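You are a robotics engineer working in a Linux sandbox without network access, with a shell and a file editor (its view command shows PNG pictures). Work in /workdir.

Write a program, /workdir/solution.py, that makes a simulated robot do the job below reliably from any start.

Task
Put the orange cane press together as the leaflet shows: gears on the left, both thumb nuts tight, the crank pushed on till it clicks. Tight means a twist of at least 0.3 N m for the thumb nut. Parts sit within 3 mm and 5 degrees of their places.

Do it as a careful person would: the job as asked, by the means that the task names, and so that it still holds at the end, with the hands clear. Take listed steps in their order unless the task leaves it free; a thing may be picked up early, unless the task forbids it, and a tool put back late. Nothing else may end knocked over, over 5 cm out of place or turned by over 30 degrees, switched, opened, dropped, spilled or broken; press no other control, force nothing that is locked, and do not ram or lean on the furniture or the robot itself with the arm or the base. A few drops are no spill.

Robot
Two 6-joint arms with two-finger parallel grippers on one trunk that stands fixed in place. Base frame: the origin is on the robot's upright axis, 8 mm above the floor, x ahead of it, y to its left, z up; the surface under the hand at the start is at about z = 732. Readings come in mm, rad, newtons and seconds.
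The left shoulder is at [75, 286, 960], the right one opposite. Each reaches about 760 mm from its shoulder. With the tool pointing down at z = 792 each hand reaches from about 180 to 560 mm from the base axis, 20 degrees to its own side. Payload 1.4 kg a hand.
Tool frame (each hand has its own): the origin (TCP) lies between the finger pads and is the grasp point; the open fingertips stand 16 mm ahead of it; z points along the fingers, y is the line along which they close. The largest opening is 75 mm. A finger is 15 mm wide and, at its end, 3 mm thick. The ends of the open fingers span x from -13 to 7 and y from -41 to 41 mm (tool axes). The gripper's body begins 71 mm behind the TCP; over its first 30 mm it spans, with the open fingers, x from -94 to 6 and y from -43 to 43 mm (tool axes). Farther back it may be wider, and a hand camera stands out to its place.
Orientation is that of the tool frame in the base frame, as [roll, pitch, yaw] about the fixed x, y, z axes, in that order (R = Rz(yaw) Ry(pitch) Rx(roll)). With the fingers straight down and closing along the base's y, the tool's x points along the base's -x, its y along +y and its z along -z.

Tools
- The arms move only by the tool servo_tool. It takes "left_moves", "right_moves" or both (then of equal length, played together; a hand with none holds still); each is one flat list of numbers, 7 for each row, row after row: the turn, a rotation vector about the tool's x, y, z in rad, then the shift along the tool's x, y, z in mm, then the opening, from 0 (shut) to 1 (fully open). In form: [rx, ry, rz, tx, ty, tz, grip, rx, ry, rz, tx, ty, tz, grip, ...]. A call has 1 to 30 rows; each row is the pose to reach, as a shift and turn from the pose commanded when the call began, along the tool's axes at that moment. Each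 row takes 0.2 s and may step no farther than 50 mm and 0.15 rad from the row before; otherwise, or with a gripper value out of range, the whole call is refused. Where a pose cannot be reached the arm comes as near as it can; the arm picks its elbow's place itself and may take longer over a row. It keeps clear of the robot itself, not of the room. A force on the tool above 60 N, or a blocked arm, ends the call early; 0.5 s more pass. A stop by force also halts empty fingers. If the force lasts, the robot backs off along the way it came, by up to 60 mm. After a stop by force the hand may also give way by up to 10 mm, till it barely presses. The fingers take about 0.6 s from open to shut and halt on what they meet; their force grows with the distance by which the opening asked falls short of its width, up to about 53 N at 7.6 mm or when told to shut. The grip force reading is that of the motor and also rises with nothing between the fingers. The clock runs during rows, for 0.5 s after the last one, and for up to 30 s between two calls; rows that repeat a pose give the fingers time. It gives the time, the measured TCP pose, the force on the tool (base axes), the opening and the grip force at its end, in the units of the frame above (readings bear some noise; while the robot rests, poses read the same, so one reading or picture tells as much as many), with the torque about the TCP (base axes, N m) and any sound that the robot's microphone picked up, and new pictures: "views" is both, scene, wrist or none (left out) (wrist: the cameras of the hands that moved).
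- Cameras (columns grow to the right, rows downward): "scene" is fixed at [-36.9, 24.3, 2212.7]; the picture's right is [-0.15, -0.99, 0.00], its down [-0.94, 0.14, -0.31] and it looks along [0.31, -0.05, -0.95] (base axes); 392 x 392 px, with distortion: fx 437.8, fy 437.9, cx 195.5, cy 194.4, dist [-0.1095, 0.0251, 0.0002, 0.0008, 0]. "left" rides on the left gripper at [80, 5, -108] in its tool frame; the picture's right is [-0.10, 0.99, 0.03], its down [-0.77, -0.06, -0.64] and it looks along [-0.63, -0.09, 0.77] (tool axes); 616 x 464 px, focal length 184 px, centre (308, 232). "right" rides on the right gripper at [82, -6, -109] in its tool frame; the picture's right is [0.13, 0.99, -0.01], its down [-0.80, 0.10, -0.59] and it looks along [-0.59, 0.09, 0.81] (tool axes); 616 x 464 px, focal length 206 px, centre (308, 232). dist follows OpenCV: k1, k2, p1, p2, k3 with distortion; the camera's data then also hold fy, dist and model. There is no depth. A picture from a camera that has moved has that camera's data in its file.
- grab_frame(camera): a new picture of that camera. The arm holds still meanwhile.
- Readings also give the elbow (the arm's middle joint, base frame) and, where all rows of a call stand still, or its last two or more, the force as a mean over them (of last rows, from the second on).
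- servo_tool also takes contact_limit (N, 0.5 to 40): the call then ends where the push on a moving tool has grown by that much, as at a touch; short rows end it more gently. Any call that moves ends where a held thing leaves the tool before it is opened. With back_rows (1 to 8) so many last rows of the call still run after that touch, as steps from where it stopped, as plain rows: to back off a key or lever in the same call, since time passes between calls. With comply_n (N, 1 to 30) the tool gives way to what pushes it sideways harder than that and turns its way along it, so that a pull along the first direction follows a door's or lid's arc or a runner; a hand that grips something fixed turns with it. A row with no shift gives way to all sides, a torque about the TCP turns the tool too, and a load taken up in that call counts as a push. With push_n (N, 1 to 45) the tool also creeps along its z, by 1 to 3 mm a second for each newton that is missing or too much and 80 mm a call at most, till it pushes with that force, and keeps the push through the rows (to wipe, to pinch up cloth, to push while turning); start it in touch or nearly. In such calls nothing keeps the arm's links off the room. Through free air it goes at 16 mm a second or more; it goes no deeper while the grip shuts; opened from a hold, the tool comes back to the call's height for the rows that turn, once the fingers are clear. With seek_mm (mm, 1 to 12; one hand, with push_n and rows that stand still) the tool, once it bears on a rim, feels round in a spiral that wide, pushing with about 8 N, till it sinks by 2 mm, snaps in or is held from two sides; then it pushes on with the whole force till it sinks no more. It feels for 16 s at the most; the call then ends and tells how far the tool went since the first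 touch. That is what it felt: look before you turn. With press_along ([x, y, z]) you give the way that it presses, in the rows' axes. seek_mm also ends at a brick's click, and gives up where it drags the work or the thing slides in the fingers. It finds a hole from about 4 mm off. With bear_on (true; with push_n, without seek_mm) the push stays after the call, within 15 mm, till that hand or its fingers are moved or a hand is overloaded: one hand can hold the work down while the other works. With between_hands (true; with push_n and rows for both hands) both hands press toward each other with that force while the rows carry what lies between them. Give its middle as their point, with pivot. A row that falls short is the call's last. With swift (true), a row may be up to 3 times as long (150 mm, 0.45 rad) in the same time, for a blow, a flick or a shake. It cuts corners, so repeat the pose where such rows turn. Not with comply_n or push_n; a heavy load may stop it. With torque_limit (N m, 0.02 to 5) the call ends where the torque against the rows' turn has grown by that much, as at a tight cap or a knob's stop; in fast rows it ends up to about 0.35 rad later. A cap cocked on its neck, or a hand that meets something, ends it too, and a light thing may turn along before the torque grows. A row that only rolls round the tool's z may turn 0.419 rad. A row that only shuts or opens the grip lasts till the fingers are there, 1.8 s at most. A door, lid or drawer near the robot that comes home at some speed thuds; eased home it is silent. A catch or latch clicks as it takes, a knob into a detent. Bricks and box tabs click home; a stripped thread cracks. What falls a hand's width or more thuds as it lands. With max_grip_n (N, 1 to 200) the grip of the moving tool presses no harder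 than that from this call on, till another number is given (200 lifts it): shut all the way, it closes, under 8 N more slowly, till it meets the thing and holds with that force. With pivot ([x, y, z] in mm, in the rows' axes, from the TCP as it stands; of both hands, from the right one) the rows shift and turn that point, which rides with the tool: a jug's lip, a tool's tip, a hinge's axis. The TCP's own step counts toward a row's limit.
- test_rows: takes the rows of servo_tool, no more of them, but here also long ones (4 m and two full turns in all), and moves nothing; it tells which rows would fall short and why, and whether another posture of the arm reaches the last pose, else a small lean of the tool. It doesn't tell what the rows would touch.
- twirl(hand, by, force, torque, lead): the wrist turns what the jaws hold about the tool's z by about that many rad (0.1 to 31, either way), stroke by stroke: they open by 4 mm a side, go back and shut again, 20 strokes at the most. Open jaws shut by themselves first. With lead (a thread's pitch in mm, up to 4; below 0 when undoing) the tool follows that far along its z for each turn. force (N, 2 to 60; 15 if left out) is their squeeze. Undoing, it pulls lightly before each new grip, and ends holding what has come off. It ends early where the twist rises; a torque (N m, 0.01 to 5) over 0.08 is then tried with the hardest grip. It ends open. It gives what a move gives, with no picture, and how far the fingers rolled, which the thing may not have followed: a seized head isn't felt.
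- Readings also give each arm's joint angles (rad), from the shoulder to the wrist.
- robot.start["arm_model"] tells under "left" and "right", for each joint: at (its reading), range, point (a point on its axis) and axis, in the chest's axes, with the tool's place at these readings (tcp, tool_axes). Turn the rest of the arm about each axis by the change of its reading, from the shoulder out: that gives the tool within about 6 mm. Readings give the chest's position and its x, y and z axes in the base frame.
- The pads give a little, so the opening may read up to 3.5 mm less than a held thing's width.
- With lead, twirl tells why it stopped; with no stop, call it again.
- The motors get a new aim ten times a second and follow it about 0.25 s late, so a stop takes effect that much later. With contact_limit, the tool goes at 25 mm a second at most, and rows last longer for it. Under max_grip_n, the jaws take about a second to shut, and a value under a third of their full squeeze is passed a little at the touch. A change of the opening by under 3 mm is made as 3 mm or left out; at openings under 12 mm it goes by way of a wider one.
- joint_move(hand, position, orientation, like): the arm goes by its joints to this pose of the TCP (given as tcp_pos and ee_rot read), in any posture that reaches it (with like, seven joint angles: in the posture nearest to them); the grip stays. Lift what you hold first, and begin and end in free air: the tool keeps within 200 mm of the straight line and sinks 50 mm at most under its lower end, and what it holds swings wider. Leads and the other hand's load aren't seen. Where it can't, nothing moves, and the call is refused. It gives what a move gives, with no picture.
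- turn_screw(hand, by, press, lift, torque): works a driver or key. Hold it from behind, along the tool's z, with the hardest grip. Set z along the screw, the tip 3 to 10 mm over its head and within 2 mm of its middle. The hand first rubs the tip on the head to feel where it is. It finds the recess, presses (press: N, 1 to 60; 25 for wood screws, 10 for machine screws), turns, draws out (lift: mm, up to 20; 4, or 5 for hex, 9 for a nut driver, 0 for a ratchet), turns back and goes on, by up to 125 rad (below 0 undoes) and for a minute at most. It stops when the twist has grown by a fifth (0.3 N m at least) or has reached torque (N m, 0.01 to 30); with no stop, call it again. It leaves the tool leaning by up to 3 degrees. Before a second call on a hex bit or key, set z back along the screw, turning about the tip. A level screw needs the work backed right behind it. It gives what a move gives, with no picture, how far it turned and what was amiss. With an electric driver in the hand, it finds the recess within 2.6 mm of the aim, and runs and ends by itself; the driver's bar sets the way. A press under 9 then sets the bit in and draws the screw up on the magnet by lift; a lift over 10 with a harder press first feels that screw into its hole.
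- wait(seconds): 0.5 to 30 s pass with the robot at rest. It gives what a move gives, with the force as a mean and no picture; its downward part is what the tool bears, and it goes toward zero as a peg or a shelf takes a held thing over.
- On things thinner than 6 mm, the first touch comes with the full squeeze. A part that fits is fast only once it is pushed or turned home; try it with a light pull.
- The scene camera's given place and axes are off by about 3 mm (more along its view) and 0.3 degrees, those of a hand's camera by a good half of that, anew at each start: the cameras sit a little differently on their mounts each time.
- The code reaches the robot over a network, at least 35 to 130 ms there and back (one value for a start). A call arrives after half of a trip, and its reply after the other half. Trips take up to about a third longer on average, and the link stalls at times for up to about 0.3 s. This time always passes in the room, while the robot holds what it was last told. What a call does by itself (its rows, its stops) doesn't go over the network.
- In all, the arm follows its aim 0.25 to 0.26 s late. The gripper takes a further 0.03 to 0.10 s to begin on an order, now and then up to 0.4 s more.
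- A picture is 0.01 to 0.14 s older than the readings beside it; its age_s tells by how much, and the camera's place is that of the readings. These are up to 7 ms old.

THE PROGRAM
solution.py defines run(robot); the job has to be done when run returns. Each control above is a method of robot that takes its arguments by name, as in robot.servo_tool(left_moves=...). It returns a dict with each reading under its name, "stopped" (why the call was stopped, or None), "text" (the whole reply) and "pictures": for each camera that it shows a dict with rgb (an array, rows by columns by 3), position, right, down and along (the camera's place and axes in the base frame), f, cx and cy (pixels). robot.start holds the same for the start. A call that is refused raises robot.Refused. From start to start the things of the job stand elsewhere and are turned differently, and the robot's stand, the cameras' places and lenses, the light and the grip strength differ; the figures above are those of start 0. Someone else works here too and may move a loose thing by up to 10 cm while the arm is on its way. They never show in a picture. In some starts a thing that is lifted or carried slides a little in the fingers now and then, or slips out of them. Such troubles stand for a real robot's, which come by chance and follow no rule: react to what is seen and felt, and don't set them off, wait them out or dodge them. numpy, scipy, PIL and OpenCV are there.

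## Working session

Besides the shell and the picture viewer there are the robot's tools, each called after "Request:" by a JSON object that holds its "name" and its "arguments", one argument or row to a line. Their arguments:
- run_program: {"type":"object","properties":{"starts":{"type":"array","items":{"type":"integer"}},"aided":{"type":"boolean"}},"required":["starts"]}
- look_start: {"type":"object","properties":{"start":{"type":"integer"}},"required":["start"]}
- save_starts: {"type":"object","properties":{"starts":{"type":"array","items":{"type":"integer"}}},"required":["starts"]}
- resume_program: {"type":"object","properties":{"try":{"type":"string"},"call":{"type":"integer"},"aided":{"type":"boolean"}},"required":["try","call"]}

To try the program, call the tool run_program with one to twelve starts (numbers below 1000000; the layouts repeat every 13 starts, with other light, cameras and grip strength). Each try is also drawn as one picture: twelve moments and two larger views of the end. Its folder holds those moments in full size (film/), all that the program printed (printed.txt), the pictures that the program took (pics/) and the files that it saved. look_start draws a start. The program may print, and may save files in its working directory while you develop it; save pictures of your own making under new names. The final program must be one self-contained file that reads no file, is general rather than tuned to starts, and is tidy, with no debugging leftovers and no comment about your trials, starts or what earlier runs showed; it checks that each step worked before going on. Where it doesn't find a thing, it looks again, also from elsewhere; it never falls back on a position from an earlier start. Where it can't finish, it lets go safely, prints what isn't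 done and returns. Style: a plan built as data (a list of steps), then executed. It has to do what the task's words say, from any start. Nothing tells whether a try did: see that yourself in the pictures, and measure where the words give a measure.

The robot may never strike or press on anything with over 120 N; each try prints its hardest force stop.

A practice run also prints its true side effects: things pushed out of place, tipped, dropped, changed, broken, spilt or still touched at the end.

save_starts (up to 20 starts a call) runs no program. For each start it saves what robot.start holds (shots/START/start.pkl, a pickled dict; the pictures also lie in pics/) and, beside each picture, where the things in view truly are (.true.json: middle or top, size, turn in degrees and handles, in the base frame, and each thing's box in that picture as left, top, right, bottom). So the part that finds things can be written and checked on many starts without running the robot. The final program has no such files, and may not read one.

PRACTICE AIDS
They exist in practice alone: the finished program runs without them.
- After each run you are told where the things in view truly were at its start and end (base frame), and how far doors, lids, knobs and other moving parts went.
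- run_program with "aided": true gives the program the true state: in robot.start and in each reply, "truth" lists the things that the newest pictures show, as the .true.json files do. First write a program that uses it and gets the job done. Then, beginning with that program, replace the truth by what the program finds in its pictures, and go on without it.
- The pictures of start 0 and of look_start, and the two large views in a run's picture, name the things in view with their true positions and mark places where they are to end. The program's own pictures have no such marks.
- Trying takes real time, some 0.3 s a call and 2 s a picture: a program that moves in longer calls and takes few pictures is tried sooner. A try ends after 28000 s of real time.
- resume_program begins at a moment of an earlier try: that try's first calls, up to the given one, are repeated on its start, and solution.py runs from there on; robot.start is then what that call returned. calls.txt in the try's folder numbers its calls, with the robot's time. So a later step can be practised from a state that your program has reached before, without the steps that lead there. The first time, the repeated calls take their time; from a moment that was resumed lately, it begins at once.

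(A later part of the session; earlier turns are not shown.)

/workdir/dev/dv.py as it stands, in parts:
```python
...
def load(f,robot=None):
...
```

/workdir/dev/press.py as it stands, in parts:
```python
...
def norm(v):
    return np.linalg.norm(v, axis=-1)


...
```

```bash
cd /workdir/dev; cat > nuts2.py <<'E'
from dv import *
for d in sorted(x for a in sys.argv[1:] for x in glob.glob(f'/workdir/runs/{a}*')):
    L,A=pickle.load(open(d+'/L.pkl','rb')); print(d); prev={}; T=None; pend=None
    for n,name,k,o in L:
        if 'torque_limit' in k:
            s='left' if 'left_moves' in k else 'right'; p=np.array(o[s+'_tcp_pos'])
            R=Rotation.from_euler('xyz',o[s+'_ee_rot']).as_matrix()
            pend=f"{n} {s[0]} rows {len(k[s+'_moves'])//7} tilt {np.degrees(np.arccos(-R[2,2])):.0f} w {o[s+'_gripper_width']} F0 {np.round(prev[s+'_wrist_force'])} M0 {np.round(prev[s+'_moment'],2)} F {np.round(o[s+'_wrist_force'])} M {np.round(o[s+'_moment'],2)} dq {np.degrees(np.array(o[s+'_joint angles'])-prev[s+'_joint angles']).round()[[0,1,3,4,5,6]]} {(o['stopped'] or '')[:int(os.environ.get('W',60))]}"
        elif o.get('truth') and name=='grab_frame':
            T=[x for x in o['truth'] if 'nut' in x['name']]
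            if pend and T:
                x=min(T,key=lambda x:norm(x['centre']-p)); pl=[y for y in o['truth'] if 'plate' in y['name']]
                print(pend,'| yaw',x['yaw'],'z',x['centre'][2], pl[0]['centre'][2] if pl else ''); pend=None
        if name!='grab_frame': prev=o
E
python3 nuts2.py 045_start217 045_start218 | cut -c1-330
```

```text
/workdir/runs/045_start217
514 r rows 18 tilt 28 w 27.3 F0 [ 1.  2. -0.] M0 [-0.02 -0.03 -0.02] F [2. 1. 2.] M [-0.42  0.26  0.02] dq [  7.   1.  -1.   1.  45. 121.]  | yaw 48.0 z 901.0 891.0
522 r rows 19 tilt 29 w 28.6 F0 [ 2.  2. -0.] M0 [-0.02  0.02 -0.03] F [1. 1. 3.] M [-0.22 -0.07 -0.03] dq [  7.   1.  -1.   1.  44. 122.]  | yaw -72.0 z 900.0 891.0
528 r rows 19 tilt 29 w 27.5 F0 [2. 2. 1.] M0 [ 0.04 -0.07 -0.06] F [1. 1. 3.] M [-0.42  0.01 -0.04] dq [  7.  -0.   1.  -1.  45. 122.]  | yaw 169.0 z 900.0 891.0
536 r rows 19 tilt 29 w 27.3 F0 [3. 2. 1.] M0 [ 0.   -0.01  0.  ] F [1. 2. 3.] M [-0.56  0.4  -0.06] dq [  7.   0.  -0.   1.  45. 122.]  | yaw 47.0 z 899.0 891.0
547 r rows 18 tilt 29 w 28.6 F0 [1. 1. 0.] M0 [-0.05  0.01 -0.03] F [2. 1. 2.] M [-0.4   0.19  0.01] dq [  7.   1.  -2.   2.  44. 121.]  | yaw -72.0 z 899.0 891.0
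557 r rows 18 tilt 29 w 27.5 F0 [ 0.  1. -0.] M0 [-0.04  0.01 -0.04] F [ 1.  2. -0.] M [-0.64  0.22 -0.06] dq [  7.   1.  -2.   2.  45. 122.]  | yaw 167.0 z 899.0 891.0
563 r rows 19 tilt 29 w 27.0 F0 [-2. -1.  0.] M0 [-0.02  0.03  0.  ] F [ 2.  2. -0.] M [-0.4   0.21 -0.04] dq [  7.  -0.   1.  -0.  45. 122.]  | yaw 46.0 z 898.0 891.0
569 r rows 19 tilt 29 w 28.6 F0 [ 2.  1. -0.] M0 [-0.03  0.   -0.01] F [-2. -1. -2.] M [-0.32  0.24 -0.04] dq [  7.  -1.   1.  -0.  45. 122.]  | yaw -75.0 z 898.0 891.0
577 r rows 19 tilt 30 w 27.8 F0 [-3. -1. -1.] M0 [ 0.02 -0.04 -0.02] F [1. 1. 0.] M [-0.58  0.25 -0.04] dq [  6.  -1.   1.  -1.  45. 122.]  | yaw 166.0 z 897.0 891.0
583 r rows 19 tilt 29 w 26.7 F0 [0. 1. 2.] M0 [0.02 0.07 0.02] F [-2. -1. -1.] M [-0.26  0.01 -0.02] dq [  7.  -0.   1.  -0.  45. 122.]  | yaw 47.0 z 897.0 891.0
590 r rows 19 tilt 29 w 28.6 F0 [0. 1. 0.] M0 [0.01 0.05 0.04] F [ 2.  0. -2.] M [-0.02 -0.02 -0.05] dq [  6.  -0.   0.   0.  44. 122.]  | yaw -72.0 z 897.0 891.0
596 r rows 18 tilt 30 w 27.5 F0 [2. 0. 1.] M0 [-0.09 -0.21 -0.04] F [ 1.  1. -0.] M [-0.72  0.2  -0.05] dq [  7.  -0.   1.  -1.  46. 122.]  | yaw 169.0 z 896.0 891.0
608 r rows 18 tilt 29 w 27.3 F0 [-4. -2. -0.] M0 [ 0.06 -0.08  0.01] F [2. 1. 0.] M [ 0.04  0.22 -0.16] dq [  4. -10.  18. -21.  26.  68.] stopped in row 10 (right hand): the torque grew by the amoun | yaw 100.0 z 896.0 891.0
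619 r rows 19 tilt 29 w 28.4 F0 [-2.  1.  0.] M0 [-0.02  0.   -0.05] F [-2. -0. -2.] M [-0.26 -0.08 -0.03] dq [  7.   0.  -1.   1.  45. 123.]  | yaw -22.0 z 895.0 891.0
626 r rows 18 tilt 29 w 26.7 F0 [3. 2. 2.] M0 [-0.23  0.39  0.03] F [-1.  1. -0.] M [-0.35  0.03 -0.09] dq [  7.  -0.   1.  -0.  45. 122.]  | yaw -141.0 z 895.0 891.0
632 r rows 19 tilt 29 w 28.1 F0 [0. 1. 0.] M0 [ 0.02 -0.01  0.03] F [ 0. -1.  0.] M [ 0.06  0.26 -0.14] dq [  3.  -9.  17. -21.  20.  56.] stopped in row 10 (right hand): the torque grew by the amoun | yaw 164.0 z 895.0 891.0
641 r rows 18 tilt 29 w 26.7 F0 [-0.  0. -0.] M0 [-0.06 -0.14  0.01] F [3. 2. 3.] M [-0.05  0.09 -0.06] dq [  7.  -0.   1.  -0.  45. 122.]  | yaw 43.0 z 894.0 891.0
647 r rows 19 tilt 30 w 28.4 F0 [1. 0. 1.] M0 [-0.02  0.09  0.02] F [2. 3. 0.] M [-0.49  0.2  -0.03] dq [  7.   0.   0.   0.  46. 122.]  | yaw -77.0 z 894.0 891.0
654 r rows 19 tilt 29 w 28.1 F0 [-0. -1. -0.] M0 [ 0.02  0.   -0.03] F [2. 1. 2.] M [ 0.37 -0.19 -0.12] dq [  5.  -7.  13. -15.  36.  91.] stopped in row 16 (right hand): the torque grew by the amoun | yaw -167.0 z 894.0 891.0
663 r rows 19 tilt 27 w 28.1 F0 [-0. -1.  1.] M0 [ 0.04 -0.03  0.03] F [-2. -2. -3.] M [ 0.13  0.32 -0.1 ] dq [  1.  -6.  11. -13.   5.  22.] stopped in row 6 (right hand): the torque grew by the amount | yaw 172.0 z 894.0 891.0
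671 r rows 18 tilt 28 w 27.8 F0 [4. 2. 3.] M0 [-0.03  0.12  0.04] F [-1. -1. -3.] M [ 0.02  0.47 -0.11] dq [  1.  -8.  14. -17.  10.  33.] stopped in row 6 (right hand): the torque grew by the amount | yaw 141.0 z 894.0 891.0
870 r rows 19 tilt 33 w 28.4 F0 [ 1.  0. -1.] M0 [ 0.02  0.02 -0.02] F [3. 2. 3.] M [-0.42  0.5   0.02] dq [ 10.   8. -14.  15.  54. 123.]  | yaw 82.0 z 901.0 891.0
881 r rows 19 tilt 34 w 28.1 F0 [3. 2. 0.] M0 [-0.02  0.08 -0.02] F [2. 3. 4.] M [-0.49  0.35 -0.04] dq [ 10.   8. -14.  15.  54. 124.]  | yaw -38.0 z 900.0 891.0
889 r rows 19 tilt 33 w 26.7 F0 [2. 0. 1.] M0 [ 0.02 -0.02 -0.01] F [2. 1. 3.] M [-0.45  0.81  0.01] dq [ 10.   8. -14.  15.  54. 123.]  | yaw -157.0 z 900.0 891.0
901 r rows 19 tilt 34 w 28.6 F0 [-0. -1.  0.] M0 [ 0.01  0.   -0.03] F [ 0. -0.  1.] M [-0.43  0.35  0.02] dq [ 10.   8. -14.  15.  54. 123.]  | yaw 83.0 z 899.0 891.0
909 r rows 18 tilt 34 w 27.8 F0 [1. 0. 1.] M0 [-0.02  0.03 -0.02] F [4. 3. 7.] M [-0.44  0.43 -0.04] dq [ 10.   8. -15.  16.  54. 122.]  | yaw -36.0 z 899.0 891.0
918 r rows 19 tilt 34 w 27.0 F0 [ 2.  2. -0.] M0 [-0.07 -0.07  0.  ] F [2. 2. 4.] M [-0.19  0.04 -0.03] dq [ 10.   8. -14.  16.  54. 124.]  | yaw -156.0 z 899.0 891.0
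926 r rows 19 tilt 34 w 28.6 F0 [-1.  0. -0.] M0 [-0.05 -0.02  0.  ] F [ 0. -0.  0.] M [-0.01  0.05 -0.07] dq [ 10.   7. -14.  15.  55. 125.]  | yaw 83.0 z 898.0 891.0
934 r rows 18 tilt 34 w 27.8 F0 [-2. -0. -0.] M0 [ 0.01 -0.02 -0.01] F [ 3.  0. -0.] M [-0.53  0.52 -0.05] dq [ 10.   7. -13.  15.  54. 123.]  | yaw -37.0 z 898.0 891.0
941 r rows 19 tilt 33 w 26.7 F0 [2. 1. 1.] M0 [0.02 0.01 0.01] F [3. 2. 3.] M [ 0.02  0.3  -0.05] dq [ 10.   7. -14.  15.  53. 124.]  | yaw -158.0 z 897.0 891.0
948 r rows 18 tilt 34 w 28.4 F0 [-1. -1. -1.] M0 [-0.05 -0.04 -0.01] F [ 1. -0.  0.] M [-0.41  0.37 -0.01] dq [ 10.   7. -13.  14.  55. 123.]  | yaw 83.0 z 897.0 891.0
957 r rows 19 tilt 34 w 27.8 F0 [-1.  2.  0.] M0 [-0.01 -0.08 -0.02] F [-1.  0. -2.] M [-0.5   0.31 -0.01] dq [ 10.   7. -13.  14.  54. 124.]  | yaw -37.0 z 897.0 891.0
969 r rows 19 tilt 34 w 26.7 F0 [-0.  0. -1.] M0 [-0.05 -0.09  0.01] F [ 4.  2. -0.] M [-0.32  0.68 -0.06] dq [ 10.   8. -14.  15.  55. 123.]  | yaw -157.0 z 896.0 891.0
975 r rows 19 tilt 34 w 28.6 F0 [3. 0. 2.] M0 [0.02 0.03 0.  ] F [ 2.  2. -1.] M [-0.51  0.39 -0.02] dq [ 10.   8. -14.  15.  55. 124.]  | yaw 83.0 z 896.0 891.0
981 r rows 19 tilt 34 w 27.8 F0 [1. 1. 1.] M0 [-0.02 -0.01 -0.02] F [ 1.  1. -3.] M [-0.51  0.38 -0.06] dq [ 10.   7. -12.  14.  55. 123.]  | yaw -36.0 z 895.0 891.0
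990 r rows 18 tilt 34 w 27.0 F0 [0. 1. 1.] M0 [-0.11 -0.17  0.02] F [ 2.  2. -1.] M [-0.33  0.6  -0.02] dq [ 10.   8. -14.  15.  54. 123.]  | yaw -157.0 z 895.0 891.0
998 r rows 18 tilt 34 w 28.6 F0 [ 2. -0.  1.] M0 [0.05 0.1  0.03] F [-2. -1. -4.] M [-0.43  0.37  0.  ] dq [ 10.   7. -13.  14.  54. 122.]  | yaw 86.0 z 895.0 891.0
1004 r rows 19 tilt 34 w 27.5 F0 [0. 1. 1.] M0 [ 0.02 -0.31 -0.05] F [-1. -1.  0.] M [ 0.15  0.21 -0.14] dq [  5.  -9.  16. -19.  25.  53.] stopped in row 9 (right hand): the torque grew by the amount | yaw 35.0 z 894.0 891.0
1012 r rows 19 tilt 34 w 28.1 F0 [0. 0. 1.] M0 [ 0.05 -0.02 -0.04] F [ 0.  0. -3.] M [ 0.03  0.43 -0.16] dq [  3.  -8.  15. -18.  16.  37.] stopped in row 8 (right hand): the torque grew by the amount | yaw 0.0 z 894.0 891.0
1021 r rows 19 tilt 35 w 26.7 F0 [-1.  1. -0.] M0 [-0.03 -0.27 -0.04] F [1. 0. 0.] M [ 0.2  -0.24 -0.1 ] dq [  8.  -6.  12. -14.  42.  83.] stopped in row 13 (right hand): the torque grew by the amoun | yaw -81.0 z 894.0 891.0
1029 r rows 19 tilt 34 w 27.0 F0 [2. 1. 1.] M0 [-0.08 -0.08  0.  ] F [-1. -2. -2.] M [-0.23  0.32  0.04] dq [ 10.   7. -13.  14.  54. 123.]  | yaw 159.0 z 894.0 891.0
1035 r rows 19 tilt 32 w 28.6 F0 [ 1. -0.  2.] M0 [-0.02 -0.06 -0.04] F [-2. -1. -4.] M [ 0.24  0.19 -0.07] dq [  1.  -4.   8. -10.   6.  16.] stopped in row 5 (right hand): the torque grew by the amount | yaw 146.0 z 893.0 891.0
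1043 r rows 19 tilt 34 w 27.3 F0 [-2. -0. -0.] M0 [-0.05 -0.04  0.02] F [2. 2. 1.] M [ 0.03 -0.22 -0.05] dq [ 10.   8. -14.  16.  55. 125.]  | yaw 24.0 z 893.0 891.0
1050 r rows 19 tilt 34 w 28.6 F0 [-0. -1. -0.] M0 [ 0.01 -0.03 -0.04] F [ 0. -0. -1.] M [ 0.03  0.54 -0.07] dq [  3.  -8.  15. -18.  14.  33.] stopped in row 7 (right hand): the torque grew by the amount | yaw -8.0 z 893.0 891.0
1058 r rows 19 tilt 33 w 28.1 F0 [3. 1. 2.] M0 [-0.03  0.21  0.  ] F [-4. -0. -4.] M [ 0.33 -0.29 -0.6 ] dq [  2.  -7.  13. -16.  12.  30.] stopped in row 7 (right hand): the torque grew by the amount | yaw -36.0 z 893.0 891.0
/workdir/runs/045_start218
588 r rows 22 tilt 15 w 26.8 F0 [-2.  1. -0.] M0 [ 0.01 -0.28 -0.04] F [1. 1. 4.] M [-0.02 -0.03 -0.02] dq [  1.   5.  -8.  11.  28. 151.]  | yaw 176.0 z 914.0 905.0
596 r rows 22 tilt 15 w 27.4 F0 [ 0. -0.  0.] M0 [ 0.01  0.07 -0.04] F [-1. -1.  4.] M [ 0.01 -0.06 -0.02] dq [  1.   4.  -7.  11.  28. 151.]  | yaw 26.0 z 913.0 905.0
604 r rows 23 tilt 16 w 25.9 F0 [-1. -1. -1.] M0 [-0.01 -0.01 -0.01] F [ 1. -0.  4.] M [ 0.04 -0.01 -0.07] dq [  1.   4.  -7.  10.  28. 151.]  | yaw -126.0 z 913.0 905.0
613 r rows 22 tilt 16 w 27.0 F0 [1. 0. 1.] M0 [-0.01 -0.06 -0.03] F [3. 2. 5.] M [-0.11  0.16 -0.03] dq [  1.   4.  -7.  11.  29. 150.]  | yaw 82.0 z 912.0 905.0
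619 r rows 22 tilt 16 w 27.4 F0 [1. 1. 4.] M0 [ 0.02  0.03 -0.01] F [-3. -1.  4.] M [ 0.05 -0.28 -0.03] dq [  1.   4.  -7.  11.  29. 151.]  | yaw -69.0 z 912.0 905.0
627 r rows 22 tilt 16 w 25.6 F0 [1. 1. 1.] M0 [-0.05  0.3   0.03] F [2. 1. 4.] M [-0.09  0.11 -0.04] dq [  1.   5.  -9.  12.  28. 150.]  | yaw 141.0 z 911.0 905.0
633 r rows 23 tilt 16 w 27.2 F0 [-1.  0.  3.] M0 [ 0.01 -0.02  0.  ] F [-2. -1.  3.] M [-0.1   0.08 -0.04] dq [  1.   4.  -7.  11.  29. 150.]  | yaw -10.0 z 911.0 905.0
640 r rows 23 tilt 16 w 27.2 F0 [0. 0. 3.] M0 [0.01 0.01 0.01] F [1. 1. 3.] M [-0.33  0.42  0.05] dq [  1.   4.  -6.  10.  28. 150.]  | yaw -160.0 z 910.0 905.0
647 r rows 22 tilt 16 w 25.6 F0 [-1. -0. -0.] M0 [-0.02 -0.01  0.  ] F [1. 2. 1.] M [-0.55  0.97 -0.05] dq [  1.   3.  -6.  10.  28. 149.]  | yaw 51.0 z 910.0 905.0
653 r rows 23 tilt 16 w 27.2 F0 [ 2.  1. -0.] M0 [-0.01  0.05 -0.01] F [ 2.  2. -0.] M [-0.47  0.65 -0.08] dq [  1.   4.  -6.  10.  28. 150.]  | yaw -99.0 z 909.0 905.0
663 r rows 22 tilt 16 w 27.4 F0 [2. 1. 2.] M0 [-0.01 -0.01 -0.05] F [ 2.  2. -0.] M [-0.43  0.65 -0.05] dq [  1.   4.  -7.  10.  28. 150.]  | yaw 111.0 z 909.0 905.0
670 r rows 22 tilt 16 w 25.6 F0 [2. 0. 3.] M0 [ 0.28  0.15 -0.05] F [ 1.  1. -1.] M [-0.17  0.66 -0.04] dq [  1.   4.  -7.  10.  28. 150.]  | yaw -38.0 z 908.0 905.0
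676 r rows 23 tilt 16 w 27.2 F0 [-0. -0.  3.] M0 [-0.07  0.33 -0.03] F [1. 3. 1.] M [-0.66  0.92 -0.07] dq [  1.   3.  -6.  10.  29. 150.]  | yaw 171.0 z 908.0 905.0
683 r rows 22 tilt 14 w 27.4 F0 [3. 2. 3.] M0 [0.03 0.32 0.02] F [ 1. -1.  1.] M [ 0.17  0.34 -0.06] dq [  0.  -3.   6. -10.  12.  57.] stopped in row 10 (right hand): the torque grew by the amoun | yaw 115.0 z 907.0 905.0
691 r rows 23 tilt 14 w 25.7 F0 [2. 1. 0.] M0 [-0.08 -0.01  0.02] F [ 1. -1.  5.] M [ 0.15  0.26 -0.07] dq [ 0. -2.  3. -6.  4. 24.] stopped in row 6 (right hand): the torque grew by the amount | yaw 90.0 z 907.0 905.0
699 r rows 22 tilt 16 w 27.5 F0 [ 0. -1.  0.] M0 [ 0.03  0.03 -0.02] F [-1. -1. -0.] M [-0.02  0.19 -0.02] dq [  1.   4.  -7.  10.  28. 150.]  | yaw -61.0 z 907.0 905.0
705 r rows 23 tilt 15 w 26.5 F0 [3. 0. 3.] M0 [0.   0.19 0.04] F [ 1.  1. -1.] M [-0.14  0.24 -0.14] dq [  1.   1.  -1.   2.  27. 125.] stopped in row 19 (right hand): the torque grew by the amoun | yaw 173.0 z 906.0 905.0
713 r rows 23 tilt 14 w 27.4 F0 [-0. -1.  2.] M0 [ 0.02  0.19 -0.03] F [2. 1. 2.] M [ 0.08  0.4  -0.31] dq [  0.  -3.   6. -10.   8.  42.] stopped in row 9 (right hand): the torque grew by the amount | yaw 132.0 z 906.0 905.0
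722 r rows 23 tilt 14 w 27.5 F0 [-0.  0. -0.] M0 [-0.03 -0.11  0.02] F [ 1. -1. -0.] M [-0.21  0.98 -0.07] dq [ 0. -1.  2. -4.  2. 12.] stopped in row 5 (right hand): the torque grew by the amount | yaw 122.0 z 906.0 905.0
731 r rows 23 tilt 15 w 26.8 F0 [ 2. -0.  1.] M0 [0.05 0.29 0.02] F [ 2. -1. -0.] M [ 0.    0.77 -0.13] dq [ 0. -3.  5. -7.  4. 25.] stopped in row 7 (right hand): the torque grew by the amount | yaw 98.0 z 906.0 905.0
823 r rows 19 tilt 26 w 27.0 F0 [-0. -1.  0.] M0 [-0.02  0.01  0.  ] F [4. 0. 4.] M [-0.4   0.66 -0.03] dq [  8.   6. -10.  10.  45. 123.]  | yaw 71.0 z 914.0 905.0
831 r rows 18 tilt 26 w 27.4 F0 [0. 0. 0.] M0 [ 0.06  0.14 -0.02] F [ 0. -0.  2.] M [-0.24  0.18  0.01] dq [  8.   5. -10.  10.  45. 122.]  | yaw -50.0 z 913.0 905.0
837 r rows 19 tilt 26 w 25.9 F0 [-1.  0. -0.] M0 [-0.03  0.02 -0.04] F [0. 0. 1.] M [-0.53  0.19 -0.06] dq [  8.   5.  -9.  10.  45. 123.]  | yaw -169.0 z 913.0 905.0
843 r rows 19 tilt 26 w 27.0 F0 [-1. -1.  1.] M0 [ 0.02 -0.02 -0.01] F [2. 1. 3.] M [-0.34  0.51 -0.06] dq [  8.   5.  -9.  10.  45. 123.]  | yaw 71.0 z 913.0 905.0
849 r rows 19 tilt 26 w 27.4 F0 [ 0. -0.  1.] M0 [-0.11  0.02  0.  ] F [1. 0. 4.] M [-0.3   0.22 -0.05] dq [  8.   5.  -9.  10.  45. 123.]  | yaw -49.0 z 912.0 905.0
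856 r rows 18 tilt 25 w 25.6 F0 [ 1. -0.  1.] M0 [0.04 0.03 0.02] F [1. 2. 2.] M [-0.61  0.74  0.01] dq [  8.   6. -10.  10.  44. 122.]  | yaw -166.0 z 912.0 905.0
862 r rows 19 tilt 25 w 27.2 F0 [-2.  0.  0.] M0 [-0.01  0.04 -0.02] F [-1.  1.  1.] M [-0.39  0.41  0.01] dq [  8.   6. -10.  11.  45. 123.]  | yaw 74.0 z 911.0 905.0
872 r rows 18 tilt 25 w 27.2 F0 [2. 1. 1.] M0 [-0.02  0.18  0.01] F [-0. -0.  2.] M [-0.2   0.16 -0.05] dq [  8.   6. -10.  11.  45. 122.]  | yaw -45.0 z 911.0 905.0
879 r rows 18 tilt 26 w 25.6 F0 [-0. -0.  0.] M0 [ 0.01  0.04 -0.01] F [-3. -0. -2.] M [-0.26  0.12  0.01] dq [  8.   5.  -9.  10.  46. 122.]  | yaw -165.0 z 911.0 905.0
891 r rows 19 tilt 26 w 27.4 F0 [1. 0. 0.] M0 [-0.01 -0.03  0.02] F [ 0.  1. -1.] M [-0.3   0.34 -0.03] dq [  8.   6. -10.  11.  45. 123.]  | yaw 75.0 z 910.0 905.0
897 r rows 18 tilt 26 w 27.2 F0 [1. 0. 0.] M0 [ 0.03  0.2  -0.01] F [-1.  0. -0.] M [-0.37  0.34 -0.01] dq [  8.   5.  -9.  10.  45. 123.]  | yaw -45.0 z 910.0 905.0
903 r rows 18 tilt 26 w 25.6 F0 [-0. -0.  1.] M0 [ 0.07  0.15 -0.05] F [3. 1. 1.] M [-0.36  0.43  0.  ] dq [  8.   5. -10.  10.  46. 122.]  | yaw -162.0 z 909.0 905.0
914 r rows 18 tilt 26 w 27.4 F0 [-3.  0. -0.] M0 [ 0.   -0.05  0.02] F [2. 3. 0.] M [-0.37  0.31  0.  ] dq [  8.   6. -10.  11.  46. 123.]  | yaw 78.0 z 909.0 905.0
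921 r rows 18 tilt 25 w 26.6 F0 [ 3. -1.  3.] M0 [-0.02  0.02  0.01] F [ 0.  1. -0.] M [-0.32  0.08 -0.05] dq [  8.   6. -10.  10.  45. 123.]  | yaw -40.0 z 909.0 905.0
927 r rows 18 tilt 25 w 25.7 F0 [-1.  2.  0.] M0 [-0.08  0.   -0.05] F [ 1.  0. -0.] M [ 0.03 -0.06 -0.15] dq [ 6. -4.  7. -8. 36. 87.] stopped in row 13 (right hand): the torque grew by the amoun | yaw -130.0 z 908.0 905.0
935 r rows 18 tilt 26 w 26.3 F0 [1. 1. 1.] M0 [-0.01  0.01  0.01] F [3. 2. 0.] M [-0.36  0.64 -0.02] dq [  8.   5.  -9.  10.  46. 122.]  | yaw 110.0 z 908.0 905.0
941 r rows 18 tilt 26 w 27.5 F0 [2. 1. 0.] M0 [-0.11 -0.18 -0.02] F [ 0.  2. -2.] M [-0.41  0.33 -0.01] dq [  8.   5.  -9.  10.  45. 122.]  | yaw -10.0 z 908.0 905.0
948 r rows 18 tilt 25 w 26.5 F0 [1. 0. 2.] M0 [-0.04 -0.08 -0.06] F [ 1. -1.  0.] M [ 0.27 -0.39 -0.06] dq [  4.  -7.  12. -15.  24.  60.] stopped in row 10 (right hand): the torque grew by the amoun | yaw -70.0 z 907.0 905.0
956 r rows 18 tilt 26 w 27.5 F0 [ 1. -0.  1.] M0 [ 0.07  0.15 -0.03] F [-0. -0. -1.] M [-0.43  0.38 -0.02] dq [  8.   5.  -9.  10.  46. 123.]  | yaw 171.0 z 907.0 905.0
962 r rows 18 tilt 26 w 26.5 F0 [1. 0. 2.] M0 [ 0.02  0.27 -0.02] F [-1. -0. -0.] M [-0.31  0.29 -0.06] dq [  8.   5.  -9.  10.  46. 123.]  | yaw 50.0 z 907.0 905.0
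968 r rows 18 tilt 24 w 26.3 F0 [-1. -1.  0.] M0 [-0.06  0.1   0.  ] F [-1. -1.  3.] M [ 0.36 -0.48 -0.04] dq [  5.  -6.  12. -15.  27.  65.] stopped in row 11 (right hand): the torque grew by the amoun | yaw -14.0 z 906.0 905.0
976 r rows 19 tilt 24 w 27.0 F0 [2. 0. 1.] M0 [-0.04  0.31  0.01] F [1. 0. 1.] M [ 0.13  0.09 -0.31] dq [  4.  -7.  12. -16.  24.  59.] stopped in row 10 (right hand): the torque grew by the amoun | yaw -71.0 z 906.0 905.0
984 r rows 18 tilt 25 w 27.5 F0 [-1. -1.  0.] M0 [0.02 0.14 0.04] F [-1. -0.  0.] M [ 0.11 -0.04 -0.28] dq [  1.  -5.   8. -10.   7.  20.] stopped in row 4 (right hand): the torque grew by the amount | yaw -91.0 z 906.0 905.0
992 r rows 18 tilt 25 w 25.6 F0 [2. 0. 0.] M0 [0.08 0.43 0.04] F [-6.  2. -1.] M [ 0.08 -0.68 -0.62] dq [ 0. -1.  3. -3.  1.  3.] stopped in row 3 (right hand): the torque grew by the amount | yaw -93.0 z 906.0 905.0
```

```bash
cd /workdir/dev; W=18 python3 nuts2.py 044_start1 045_start209 045_start21[0349] 045_start22 | grep "stopped\|workdir" | sed 's/F0.*M0/M0/; s/rows//; s/stopped in //' | cut -c1-200; sed -n 1,3p ../runs/046_start221/calls.txt | cut -c1-300; grep -c . ../runs/046_start221/calls.txt; grep torque ../runs/046_start221/calls.txt | tail -3 | cut -c1-300
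```

```text
/workdir/runs/044_start156
636 r  26 tilt 3 w 27.4 M0 [0.02 0.01 0.  ] F [0. 2. 3.] M [ 0.15 -0.63 -0.08] dq [-1.  4. -6.  3. -0. 18.] row 5 ( | yaw -112.0 z 892.0 890.0
645 r  26 tilt 3 w 26.4 M0 [-0.07  0.15  0.  ] F [1. 2. 0.] M [-0.13 -0.08 -0.18] dq [ -4.   7. -11.   5.  -1.  43.] row 8 ( | yaw -158.0 z 892.0 890.0
655 r  27 tilt 4 w 26.2 M0 [-0.09  0.02 -0.03] F [-1.  1.  0.] M [-0.11 -0.11 -0.17] dq [ -5.   7. -11.   4.  -1.  48.] row 10  | yaw 151.0 z 891.0 890.0
664 r  26 tilt 3 w 27.4 M0 [ 0.01 -0.04 -0.01] F [1. 1. 3.] M [ 0.11 -0.56 -0.06] dq [-1.  4. -6.  3. -0. 18.] row 5 ( | yaw 133.0 z 891.0 890.0
672 r  26 tilt 3 w 27.6 M0 [0.03 0.08 0.02] F [-2.  0. -2.] M [-0.32  0.38 -0.19] dq [-10.   2.  -3.   1.   0. 107.] row 17  | yaw 15.0 z 891.0 890.0
683 r  26 tilt 3 w 26.4 M0 [-0.03  0.05 -0.05] F [5. 4. 4.] M [-0.46  0.66 -0.57] dq [-1.  1. -2.  1. -0.  6.] row 3 ( | yaw 19.0 z 891.0 890.0
692 r  26 tilt 3 w 25.9 M0 [ 0.13 -0.17  0.01] F [4. 5. 4.] M [-0.5   0.41 -0.52] dq [-0.  1. -3.  1. -0.  6.] row 3 ( | yaw 21.0 z 891.0 890.0
863 r  27 tilt 3 w 27.8 M0 [0.   0.02 0.02] F [ 2. -0.  0.] M [ 0.04  0.05 -0.15] dq [ -4.  16. -26.  11.   1.  94.] row 16  | yaw -111.0 z 891.0 890.0
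883 r  27 tilt 3 w 27.8 M0 [-0.04  0.07  0.01] F [5. 5. 4.] M [-0.3   0.59 -0.61] dq [ 0.  1. -2.  1.  0.  6.] row 3 ( | yaw -116.0 z 891.0 890.0
891 r  27 tilt 4 w 27.8 M0 [-0.01 -0.03  0.06] F [2. 1. 1.] M [ 0.05 -0.05 -0.28] dq [ 0.  1. -1.  0.  0.  3.] row 3 ( | yaw -119.0 z 891.0 890.0
/workdir/runs/044_start158
893 r  23 tilt 11 w 29.4 M0 [-0.02 -0.05  0.03] F [-1.  0. -0.] M [-0.09 -0.01 -0.4 ] dq [-1.  0. -0. -5. 13. 83.] row 14  | yaw -4.0 z 903.0 901.0
901 r  23 tilt 11 w 30.0 M0 [-0.02  0.11  0.07] F [-1.  1.  0.] M [-0.06  0.04 -0.76] dq [ 0.  0.  0. -1.  1.  6.] row 3 ( | yaw -10.0 z 903.0 901.0
909 r  23 tilt 11 w 29.4 M0 [-0.02  0.    0.1 ] F [-2.  1. -4.] M [-0.13 -0.54 -0.31] dq [ 0. -0.  0. -0.  0.  3.] row 3 ( | yaw -12.0 z 903.0 901.0
1037 r  23 tilt 16 w 29.7 M0 [-0.01 -0.13  0.04] F [ 2.  1. -0.] M [-0.05 -0.03 -0.55] dq [  1.  -6.  10. -15.  21.  93.] row 15  | yaw 162.0 z 903.0 901.0
1045 r  22 tilt 17 w 29.4 M0 [-0.11 -0.7   0.  ] F [-4.  1.  0.] M [-0.13 -0.35 -0.53] dq [ 0. -1.  2. -2.  0.  4.] row 3 ( | yaw 159.0 z 903.0 901.0
1058 r  23 tilt 18 w 28.9 M0 [-0.16 -0.11  0.09] F [-1. -1.  1.] M [ 0.07 -0.3  -0.26] dq [ 0. -0.  0. -1.  0.  2.] row 3 ( | yaw 157.0 z 903.0 901.0
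/workdir/runs/044_start159
588 r  27 tilt 10 w 26.0 M0 [-0.05  0.03  0.  ] F [-1. -1. -1.] M [-0.02  0.07 -0.3 ] dq [ -3.  -1.   1.   0.  20. 136.] row 21  | yaw 163.0 z 900.0 898.0
596 r  27 tilt 11 w 26.4 M0 [-0.06  0.19 -0.1 ] F [0. 1. 3.] M [ 0.06  0.13 -0.42] dq [-0.  0.  0. -1.  1.  8.] row 4 ( | yaw 161.0 z 900.0 898.0
606 r  27 tilt 11 w 26.2 M0 [-0.07 -0.01 -0.07] F [-0.  1. -0.] M [-0.13 -0.05 -0.37] dq [ 0.  0. -0. -1.  1.  8.] row 4 ( | yaw 160.0 z 900.0 898.0
762 r  22 tilt 15 w 27.8 M0 [ 0.01 -0.01  0.04] F [-1.  1. -0.] M [-0.09 -0.01 -0.26] dq [  0.  -5.  10. -16.  12.  65.] row 10  | yaw 109.0 z 900.0 898.0
773 r  22 tilt 16 w 26.4 M0 [-0.01 -0.05 -0.07] F [-4. -0.  0.] M [-0.02 -0.03 -0.68] dq [ 0. -1.  3. -4.  1. 11.] row 4 ( | yaw 105.0 z 900.0 898.0
783 r  22 tilt 15 w 26.4 M0 [ 0.03 -0.21 -0.03] F [-4. -1.  0.] M [ 0.03 -0.02 -0.57] dq [ 0. -2.  4. -6.  2. 16.] row 5 ( | yaw 101.0 z 900.0 898.0
/workdir/runs/044_start173
458 l  27 tilt 1 w 26.9 M0 [ 0.04 -0.04 -0.01] F [1. 1. 0.] M [ 0.2   0.27 -0.2 ] dq [  14.    5.   -7.    1.    0. -163.] row 26  | yaw 177.0 z 896.0 894.0
466 l  27 tilt 1 w 26.6 M0 [-0.09 -0.25 -0.01] F [ 1. -1.  1.] M [-0.14 -0.21 -0.67] dq [-0.  1. -1.  0.  0. -6.] row 3 ( | yaw 171.0 z 896.0 894.0
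475 l  27 tilt 1 w 26.9 M0 [-0.03 -0.14 -0.05] F [ 2. -0.  2.] M [ 0.    0.   -0.66] dq [-0.  1. -1.  0.  0. -5.] row 3 ( | yaw 166.0 z 896.0 894.0
673 r  26 tilt 8 w 25.2 M0 [ 0.04 -0.12 -0.03] F [ 0.  1. -1.] M [-0.43  0.44 -0.31] dq [ -6.  -4.   7.   1.  13. 168.] row 25  | yaw -130.0 z 895.0 894.0
682 r  26 tilt 7 w 26.0 M0 [ 0.06 -0.12  0.06] F [-0.  1.  0.] M [-0.12  0.21 -0.5 ] dq [-0.  0. -0. -1.  0.  6.] row 3 ( | yaw -136.0 z 895.0 894.0
690 r  26 tilt 7 w 25.2 M0 [-0.02  0.08 -0.02] F [ 0.  3. -0.] M [-0.41  0.18 -0.66] dq [-0.  0. -0. -1.  0.  5.] row 3 ( | yaw -140.0 z 895.0 894.0
/workdir/runs/045_start209
663 r  27 tilt 6 w 25.9 M0 [ 0.07 -0.07 -0.04] F [1. 1. 0.] M [-0.03  0.12 -0.29] dq [-1.  2. -3.  1.  1. 14.] row 4 ( | yaw -169.0 z 908.0 907.0
672 r  26 tilt 6 w 27.4 M0 [ 0.05 -0.22 -0.01] F [ 0.  2. -1.] M [ 0.04 -0.41 -0.52] dq [-0.  0. -1. -0.  0.  5.] row 3 ( | yaw -173.0 z 908.0 907.0
888 r  23 tilt 11 w 27.0 M0 [-0.03 -0.01  0.01] F [-1. -1.  0.] M [ 0.36 -0.53 -0.27] dq [-2.  1. -1. -3. 16. 99.] row 16  | yaw 98.0 z 908.0 907.0
897 r  23 tilt 12 w 25.9 M0 [ 0.15 -0.55 -0.08] F [1. 1. 1.] M [-0.06  0.49 -0.62] dq [ 0. -0.  1. -2.  1.  8.] row 3 ( | yaw 93.0 z 908.0 907.0
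905 r  23 tilt 11 w 25.9 M0 [ 0.02  0.23 -0.06] F [-2. -1. -0.] M [ 0.14 -0.22 -0.13] dq [ 0.  0. -0. -1.  2. 10.] row 3 ( | yaw 91.0 z 908.0 907.0
/workdir/runs/045_start210
574 r  23 tilt 10 w 29.1 M0 [0.03 0.04 0.02] F [-2.  1. -1.] M [-0.11 -0.01 -0.2 ] dq [-2.  1. -1. -3. 11. 73.] row 13  | yaw -5.0 z 903.0 901.0
582 r  22 tilt 11 w 29.9 M0 [0.03 0.27 0.  ] F [0. 1. 1.] M [ 0.06 -0.15 -0.7 ] dq [-0.  0. -1. -0.  1.  6.] row 3 ( | yaw -11.0 z 903.0 901.0
591 r  23 tilt 11 w 29.9 M0 [-0.03 -0.24 -0.01] F [-0.  0. -1.] M [ 0.03  0.05 -0.29] dq [ 0. -0.  0. -1.  0.  3.] row 3 ( | yaw -14.0 z 903.0 901.0
727 r  22 tilt 15 w 29.4 M0 [ 0.02  0.06 -0.02] F [0. 0. 1.] M [ 0.12  0.02 -0.29] dq [  1.  -5.   9. -14.  20.  93.] row 14  | yaw 159.0 z 903.0 901.0
735 r  23 tilt 16 w 29.1 M0 [0.07 0.07 0.12] F [-2. -0.  2.] M [ 0.07 -0.14 -0.21] dq [ 0. -0.  1. -1.  0.  2.] row 3 ( | yaw 157.0 z 903.0 901.0
743 r  23 tilt 17 w 28.6 M0 [-0.04 -0.13  0.04] F [-4. -0.  1.] M [ 0.18 -0.03 -0.35] dq [-0. -1.  1. -1.  0.  3.] row 3 ( | yaw 155.0 z 903.0 901.0
/workdir/runs/045_start213
940 l  22 tilt 35 w 29.4 M0 [ 0.02  0.03 -0.05] F [-4.  4. -4.] M [-0.25 -0.63 -0.54] dq [ -1. -10.  17. -20.  -4. -23.] row 4 ( | yaw -146.0 z 916.0 914.0
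949 l  22 tilt 34 w 30.4 M0 [0.22 0.14 0.02] F [-4.  5.  0.] M [-0.46 -0.55 -0.59] dq [-0. -2.  3. -4. -1. -4.] row 3 ( | yaw -149.0 z 916.0 914.0
1127 r  19 tilt 30 w 29.7 M0 [0.03 0.29 0.12] F [-3.  1. -0.] M [ 0.08 -0.03 -0.25] dq [  1.  -6.  11. -12.   6.  19.] row 5 ( | yaw -34.0 z 916.0 914.0
1135 r  18 tilt 30 w 28.7 M0 [-0.05  0.23 -0.01] F [-9. -2. -0.] M [ 0.41 -1.33 -0.68] dq [ 0. -1.  2. -3.  1.  3.] row 3 ( | yaw -36.0 z 916.0 914.0
/workdir/runs/045_start214
587 r  23 tilt 35 w 29.9 M0 [-0.08  0.15 -0.02] F [-3. -2. -3.] M [ 0.25  0.14 -0.07] dq [  1.  -9.  15. -18.   5.  24.] row 5 ( | yaw 140.0 z 921.0 918.0
618 r  23 tilt 35 w 29.0 M0 [-0.03  0.01  0.03] F [-3. -0. -3.] M [ 0.15 -0.1  -0.64] dq [  2. -16.  29. -34.  12.  44.] row 8 ( | yaw 14.0 z 919.0 918.0
631 r  23 tilt 34 w 29.6 M0 [-0.06  0.18  0.07] F [-7. -0.  0.] M [ 0.33 -0.67 -0.64] dq [ 0. -1.  3. -3.  0.  3.] row 3 ( | yaw 11.0 z 919.0 918.0
640 r  22 tilt 34 w 29.6 M0 [-0.1   0.33  0.14] F [-5. -1.  1.] M [ 0.17 -0.48 -0.8 ] dq [ 0. -1.  3. -3.  1.  5.] row 3 ( | yaw 7.0 z 919.0 918.0
889 r  15 tilt 46 w 29.9 M0 [-0.01 -0.09 -0.03] F [-6. -0.  1.] M [ 0.25 -0.49 -0.54] dq [ 0. -2.  3. -3.  1.  3.] row 3 ( | yaw 29.0 z 919.0 918.0
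898 r  15 tilt 46 w 29.9 M0 [ 0.04 -0.03  0.03] F [-6. -0.  1.] M [ 0.2  -0.46 -0.47] dq [ 0. -1.  3. -3.  1.  2.] row 3 ( | yaw 28.0 z 919.0 918.0
/workdir/runs/045_start219
613 l  22 tilt 22 w 27.5 M0 [-0.23 -0.05  0.  ] F [-3.  2.  1.] M [-0.01 -0.19 -0.62] dq [ -1.  -6.  10. -13.  -5. -30.] row 6 ( | yaw 122.0 z 914.0 912.0
621 l  22 tilt 23 w 29.4 M0 [-0.12 -0.04  0.05] F [-2.  3. -1.] M [ 0.05  0.   -0.62] dq [ 0. -1.  2. -3. -0. -5.] row 3 ( | yaw 121.0 z 914.0 912.0
777 r  18 tilt 29 w 27.8 M0 [ 0.05 -0.31 -0.02] F [-1.  0.  0.] M [-0.02  0.08 -0.57] dq [  5. -12.  21. -24.  25.  55.] row 9 ( | yaw -39.0 z 914.0 912.0
785 r  18 tilt 30 w 27.5 M0 [-0.01  0.23  0.01] F [-4.  1.  1.] M [ 0.1  -0.19 -0.71] dq [  1.  -5.  10. -10.   5.  15.] row 4 ( | yaw -45.0 z 914.0 912.0
793 r  18 tilt 30 w 27.5 M0 [-0.01  0.18  0.  ] F [-3. -1. -0.] M [ 0.29 -0.08 -0.26] dq [  1.  -6.  10. -12.   5.  17.] row 3 ( | yaw -46.0 z 914.0 912.0
/workdir/runs/045_start220
520 r  27 tilt 8 w 28.3 M0 [ 0.16 -0.12  0.01] F [-0. -0.  0.] M [ 0.    0.08 -0.3 ] dq [ -5.   7. -11.  -1.   8. 138.] row 22  | yaw 30.0 z 900.0 899.0
528 r  28 tilt 7 w 27.6 M0 [-0.29  0.03 -0.05] F [1. 0. 2.] M [ 0.19 -0.28 -0.43] dq [-0.  1. -1. -0.  0.  7.] row 4 ( | yaw 28.0 z 900.0 899.0
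536 r  27 tilt 6 w 27.6 M0 [ 0.04  0.01 -0.01] F [-0.  2.  2.] M [ 0.29 -0.26 -0.4 ] dq [ 0.  1. -1. -0.  0.  9.] row 3 ( | yaw 26.0 z 900.0 899.0
662 r  26 tilt 8 w 27.6 M0 [-0.01 -0.11 -0.07] F [-0.  1.  1.] M [-0.44  0.39 -0.49] dq [ -7.   1.  -1.  -2.  12. 131.] row 20  | yaw -65.0 z 900.0 899.0
671 r  26 tilt 7 w 27.7 M0 [ 0.36 -0.75  0.  ] F [-1.  0.  2.] M [ 0.18 -0.48 -0.4 ] dq [-0.  1. -1. -0.  0.  4.] row 3 ( | yaw -68.0 z 900.0 899.0
682 r  26 tilt 8 w 27.9 M0 [ 0.08 -0.29 -0.06] F [1. 1. 3.] M [ 0.03 -0.34 -0.6 ] dq [-0.  1. -1.  0.  1.  5.] row 3 ( | yaw -70.0 z 900.0 899.0
1 0.8 s joint_move
2 7.4 s servo_tool
3 9.0 s servo_tool
810
```

```bash
cd /workdir; grep -n "def play" -A42 solution.py; grep -n "def best_stroke" -A32 solution.py; grep -n "STROKE_STEP =\|STROKE_STEP,\|THREAD_PITCH" solution.py | head
```

```text
1281:    def play(self, aims, openings=None, **limits):
1282-        """Plays rows of joint aims and openings in mm. Tells whether they ran through without meeting a limit."""
1283-        aims = np.clip(aims, np.maximum(JOINT_LOW, (-9, -9, STRETCHED + 0.15, -9, -9, -9)), JOINT_HIGH)
1284-        aims, pieces = subdivided(self.side, np.vstack([self.aim, aims]), 1 if limits else 3)
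1285-        openings = np.repeat(np.clip(self.opening if openings is None else openings, 0 * pieces, FULL_OPENING), pieces)
1286-        for first in range(0, len(aims), 30):
1287-            chunk, grip = aims[first:first + 30], openings[first:first + 30]
1288-            rows = untwist(inv(forward(self.side, self.aim)) @ forward(self.side, chunk))
1289-            moves = np.c_[rows[:, 3:], rows[:, :3], grip / FULL_OPENING].ravel().tolist()
1290-            reply = self.robot.servo_tool(**{self.side + "_moves": moves}, **(limits or {"swift": True}))
1291-            self.take(reply)
1292-            self.aim, self.opening = chunk[-1], grip[-1]
1293-            self.clicks += bool(re.search("heard.*(snap|click)", reply["text"]))
1294-            if reply["stopped"] or "out of reach" in reply["text"]:
1295-                self.partner.take(reply)
1296-                self.partner.rest_here()
1297-                self.rest_here()
1298-                if self.opening and "left the tool" in reply["text"]:
1299-                    done = first + norm(chunk - self.q).argmin()
1300-                    return self.play(aims[done:], openings[done:], **limits)
1301-                if limits:
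1302-                    return False
1303-                raise Setback(f"the {self.side} arm stopped short: {reply['stopped'] or 'out of reach'}")
1304-        return True
1305-
1306-    def bend(self, q, force, point):
1307-        """The lead of the aims at which a point that rides with the tool exerts a force."""
1308-        return force @ jacobian(self.side, q, point)[:3] / STIFFNESS
1309-
1310-    def band(self, q):
1311-        """The leads between which the joints stick. Their drag grows as the arm reaches out."""
1312-        growth = 1 + np.array([0, 0.5, 0.3, 0.45, 0, 0]) * (gravity_load(q)[1] - 0.95)
1313-        return self.drag * growth + self.bend(q, self.weight * Z, self.load_point)
1314-
1315-    def lead(self, q, direction=0.0):
1316-        """How far the aims should lead for joints that move this way (-1 to 1)."""
1317-        back, forth = self.band(q)
1318-        return (back + forth) / 2 + 0.46 * (forth - back) * direction
1319-
1320-    def grip(self, opening):
1321-        self.play([self.q + self.lead(self.q)] * 3, opening)
1322-
1323-    def release(self, spare):
1583:def best_stroke(world, seat, nut):
1584-    """The hand and its tool poses, in the frame of a nut's seat, for the easiest clockwise stroke about the stud."""
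1585-    holds = world.sized(np.array([T for T, _, _ in grips((0, 0, 13), ALONG_Y, NUT_WIDTH)]))
1586-    tools = turn("z", -STROKE_STEP * np.arange(72)) @ holds[:, None]
1587-    rooms = [Room(world, hand, nut) for hand in world.arms]
1588-    strains = np.array([room.strain(seat @ tools, 14 * Z) for room in rooms])
1589-    counts = np.arange(5, 26, 4)
1590-    costs = np.array([[strains[..., first:first + count].mean(-1) + 60 / count for first in range(48)] for count in counts])
1591-
1592-    def toll(length, first, h, hold):
1593-        start = seat @ tools[hold, first:first + 1]
1594-        if np.isinf(rooms[h].strain(start, THREAD_LENGTH * Z + way_out(start, 35))[0]):
1595-            return np.inf
1596-        return max(rooms[h].crowding(seat @ tool, 0 * Z, NUT_WIDTH + 16) for tool in tools[hold, first:first + counts[length]:2]) / 2
1597-
1598-    _, choice = cheapest(costs, toll, 1500)
1599-    if choice is None:
1600-        raise Setback("the nut cannot be turned")
1601-    length, first, h, hold = choice
1602-    return world.arms[h], tools[hold, first:first + counts[length]]
1603-
1604-
1605-def best_fingerhold(world, thing, way):
1606-    """The hand, and the tool pose with its shut fingertips on top of a thing, to drag it a way without upsetting it."""
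1607-    body, shape = world.body(thing), thing.kind.shape
1608-    rooms = [Room(world, hand, thing) for hand in world.arms]
1609-    middle = apply(body, [shape.centre])[0]
1610-    points = apply(body, shape.faces[0][shape.faces[1] @ body[2, :3] > 0.7])
1611-    loaded = points + 0.25 * (points[:, 2:] - rooms[0].floor) * unit(way)
1612-    which, tilt, roll = grid(np.arange(len(points)), np.arange(-12, 70, 8) * DEG, np.arange(-90, 91, 45) * DEG)
1613-    tools = np.array([tool_pose(points[which].T, math.atan2(*(middle - arm_base(side))[1::-1]), tilt, roll) for side in SIDES]) @ shift(z=-2 * PAD)
1614-    strains = np.array([room.strain(T, 40 * Z) + room.strain(raised(T, way), 50 * Z) for room, T in zip(rooms, tools)])
1615-
305:THREAD_LENGTH, THREAD_PITCH = 8.4, 1.25
1408:STROKE_STEP = 7.5 * DEG
2122:        for _ in range(round(4 * math.pi * THREAD_LENGTH / THREAD_PITCH / STROKE_STEP / (len(stroke) - 1))):
```

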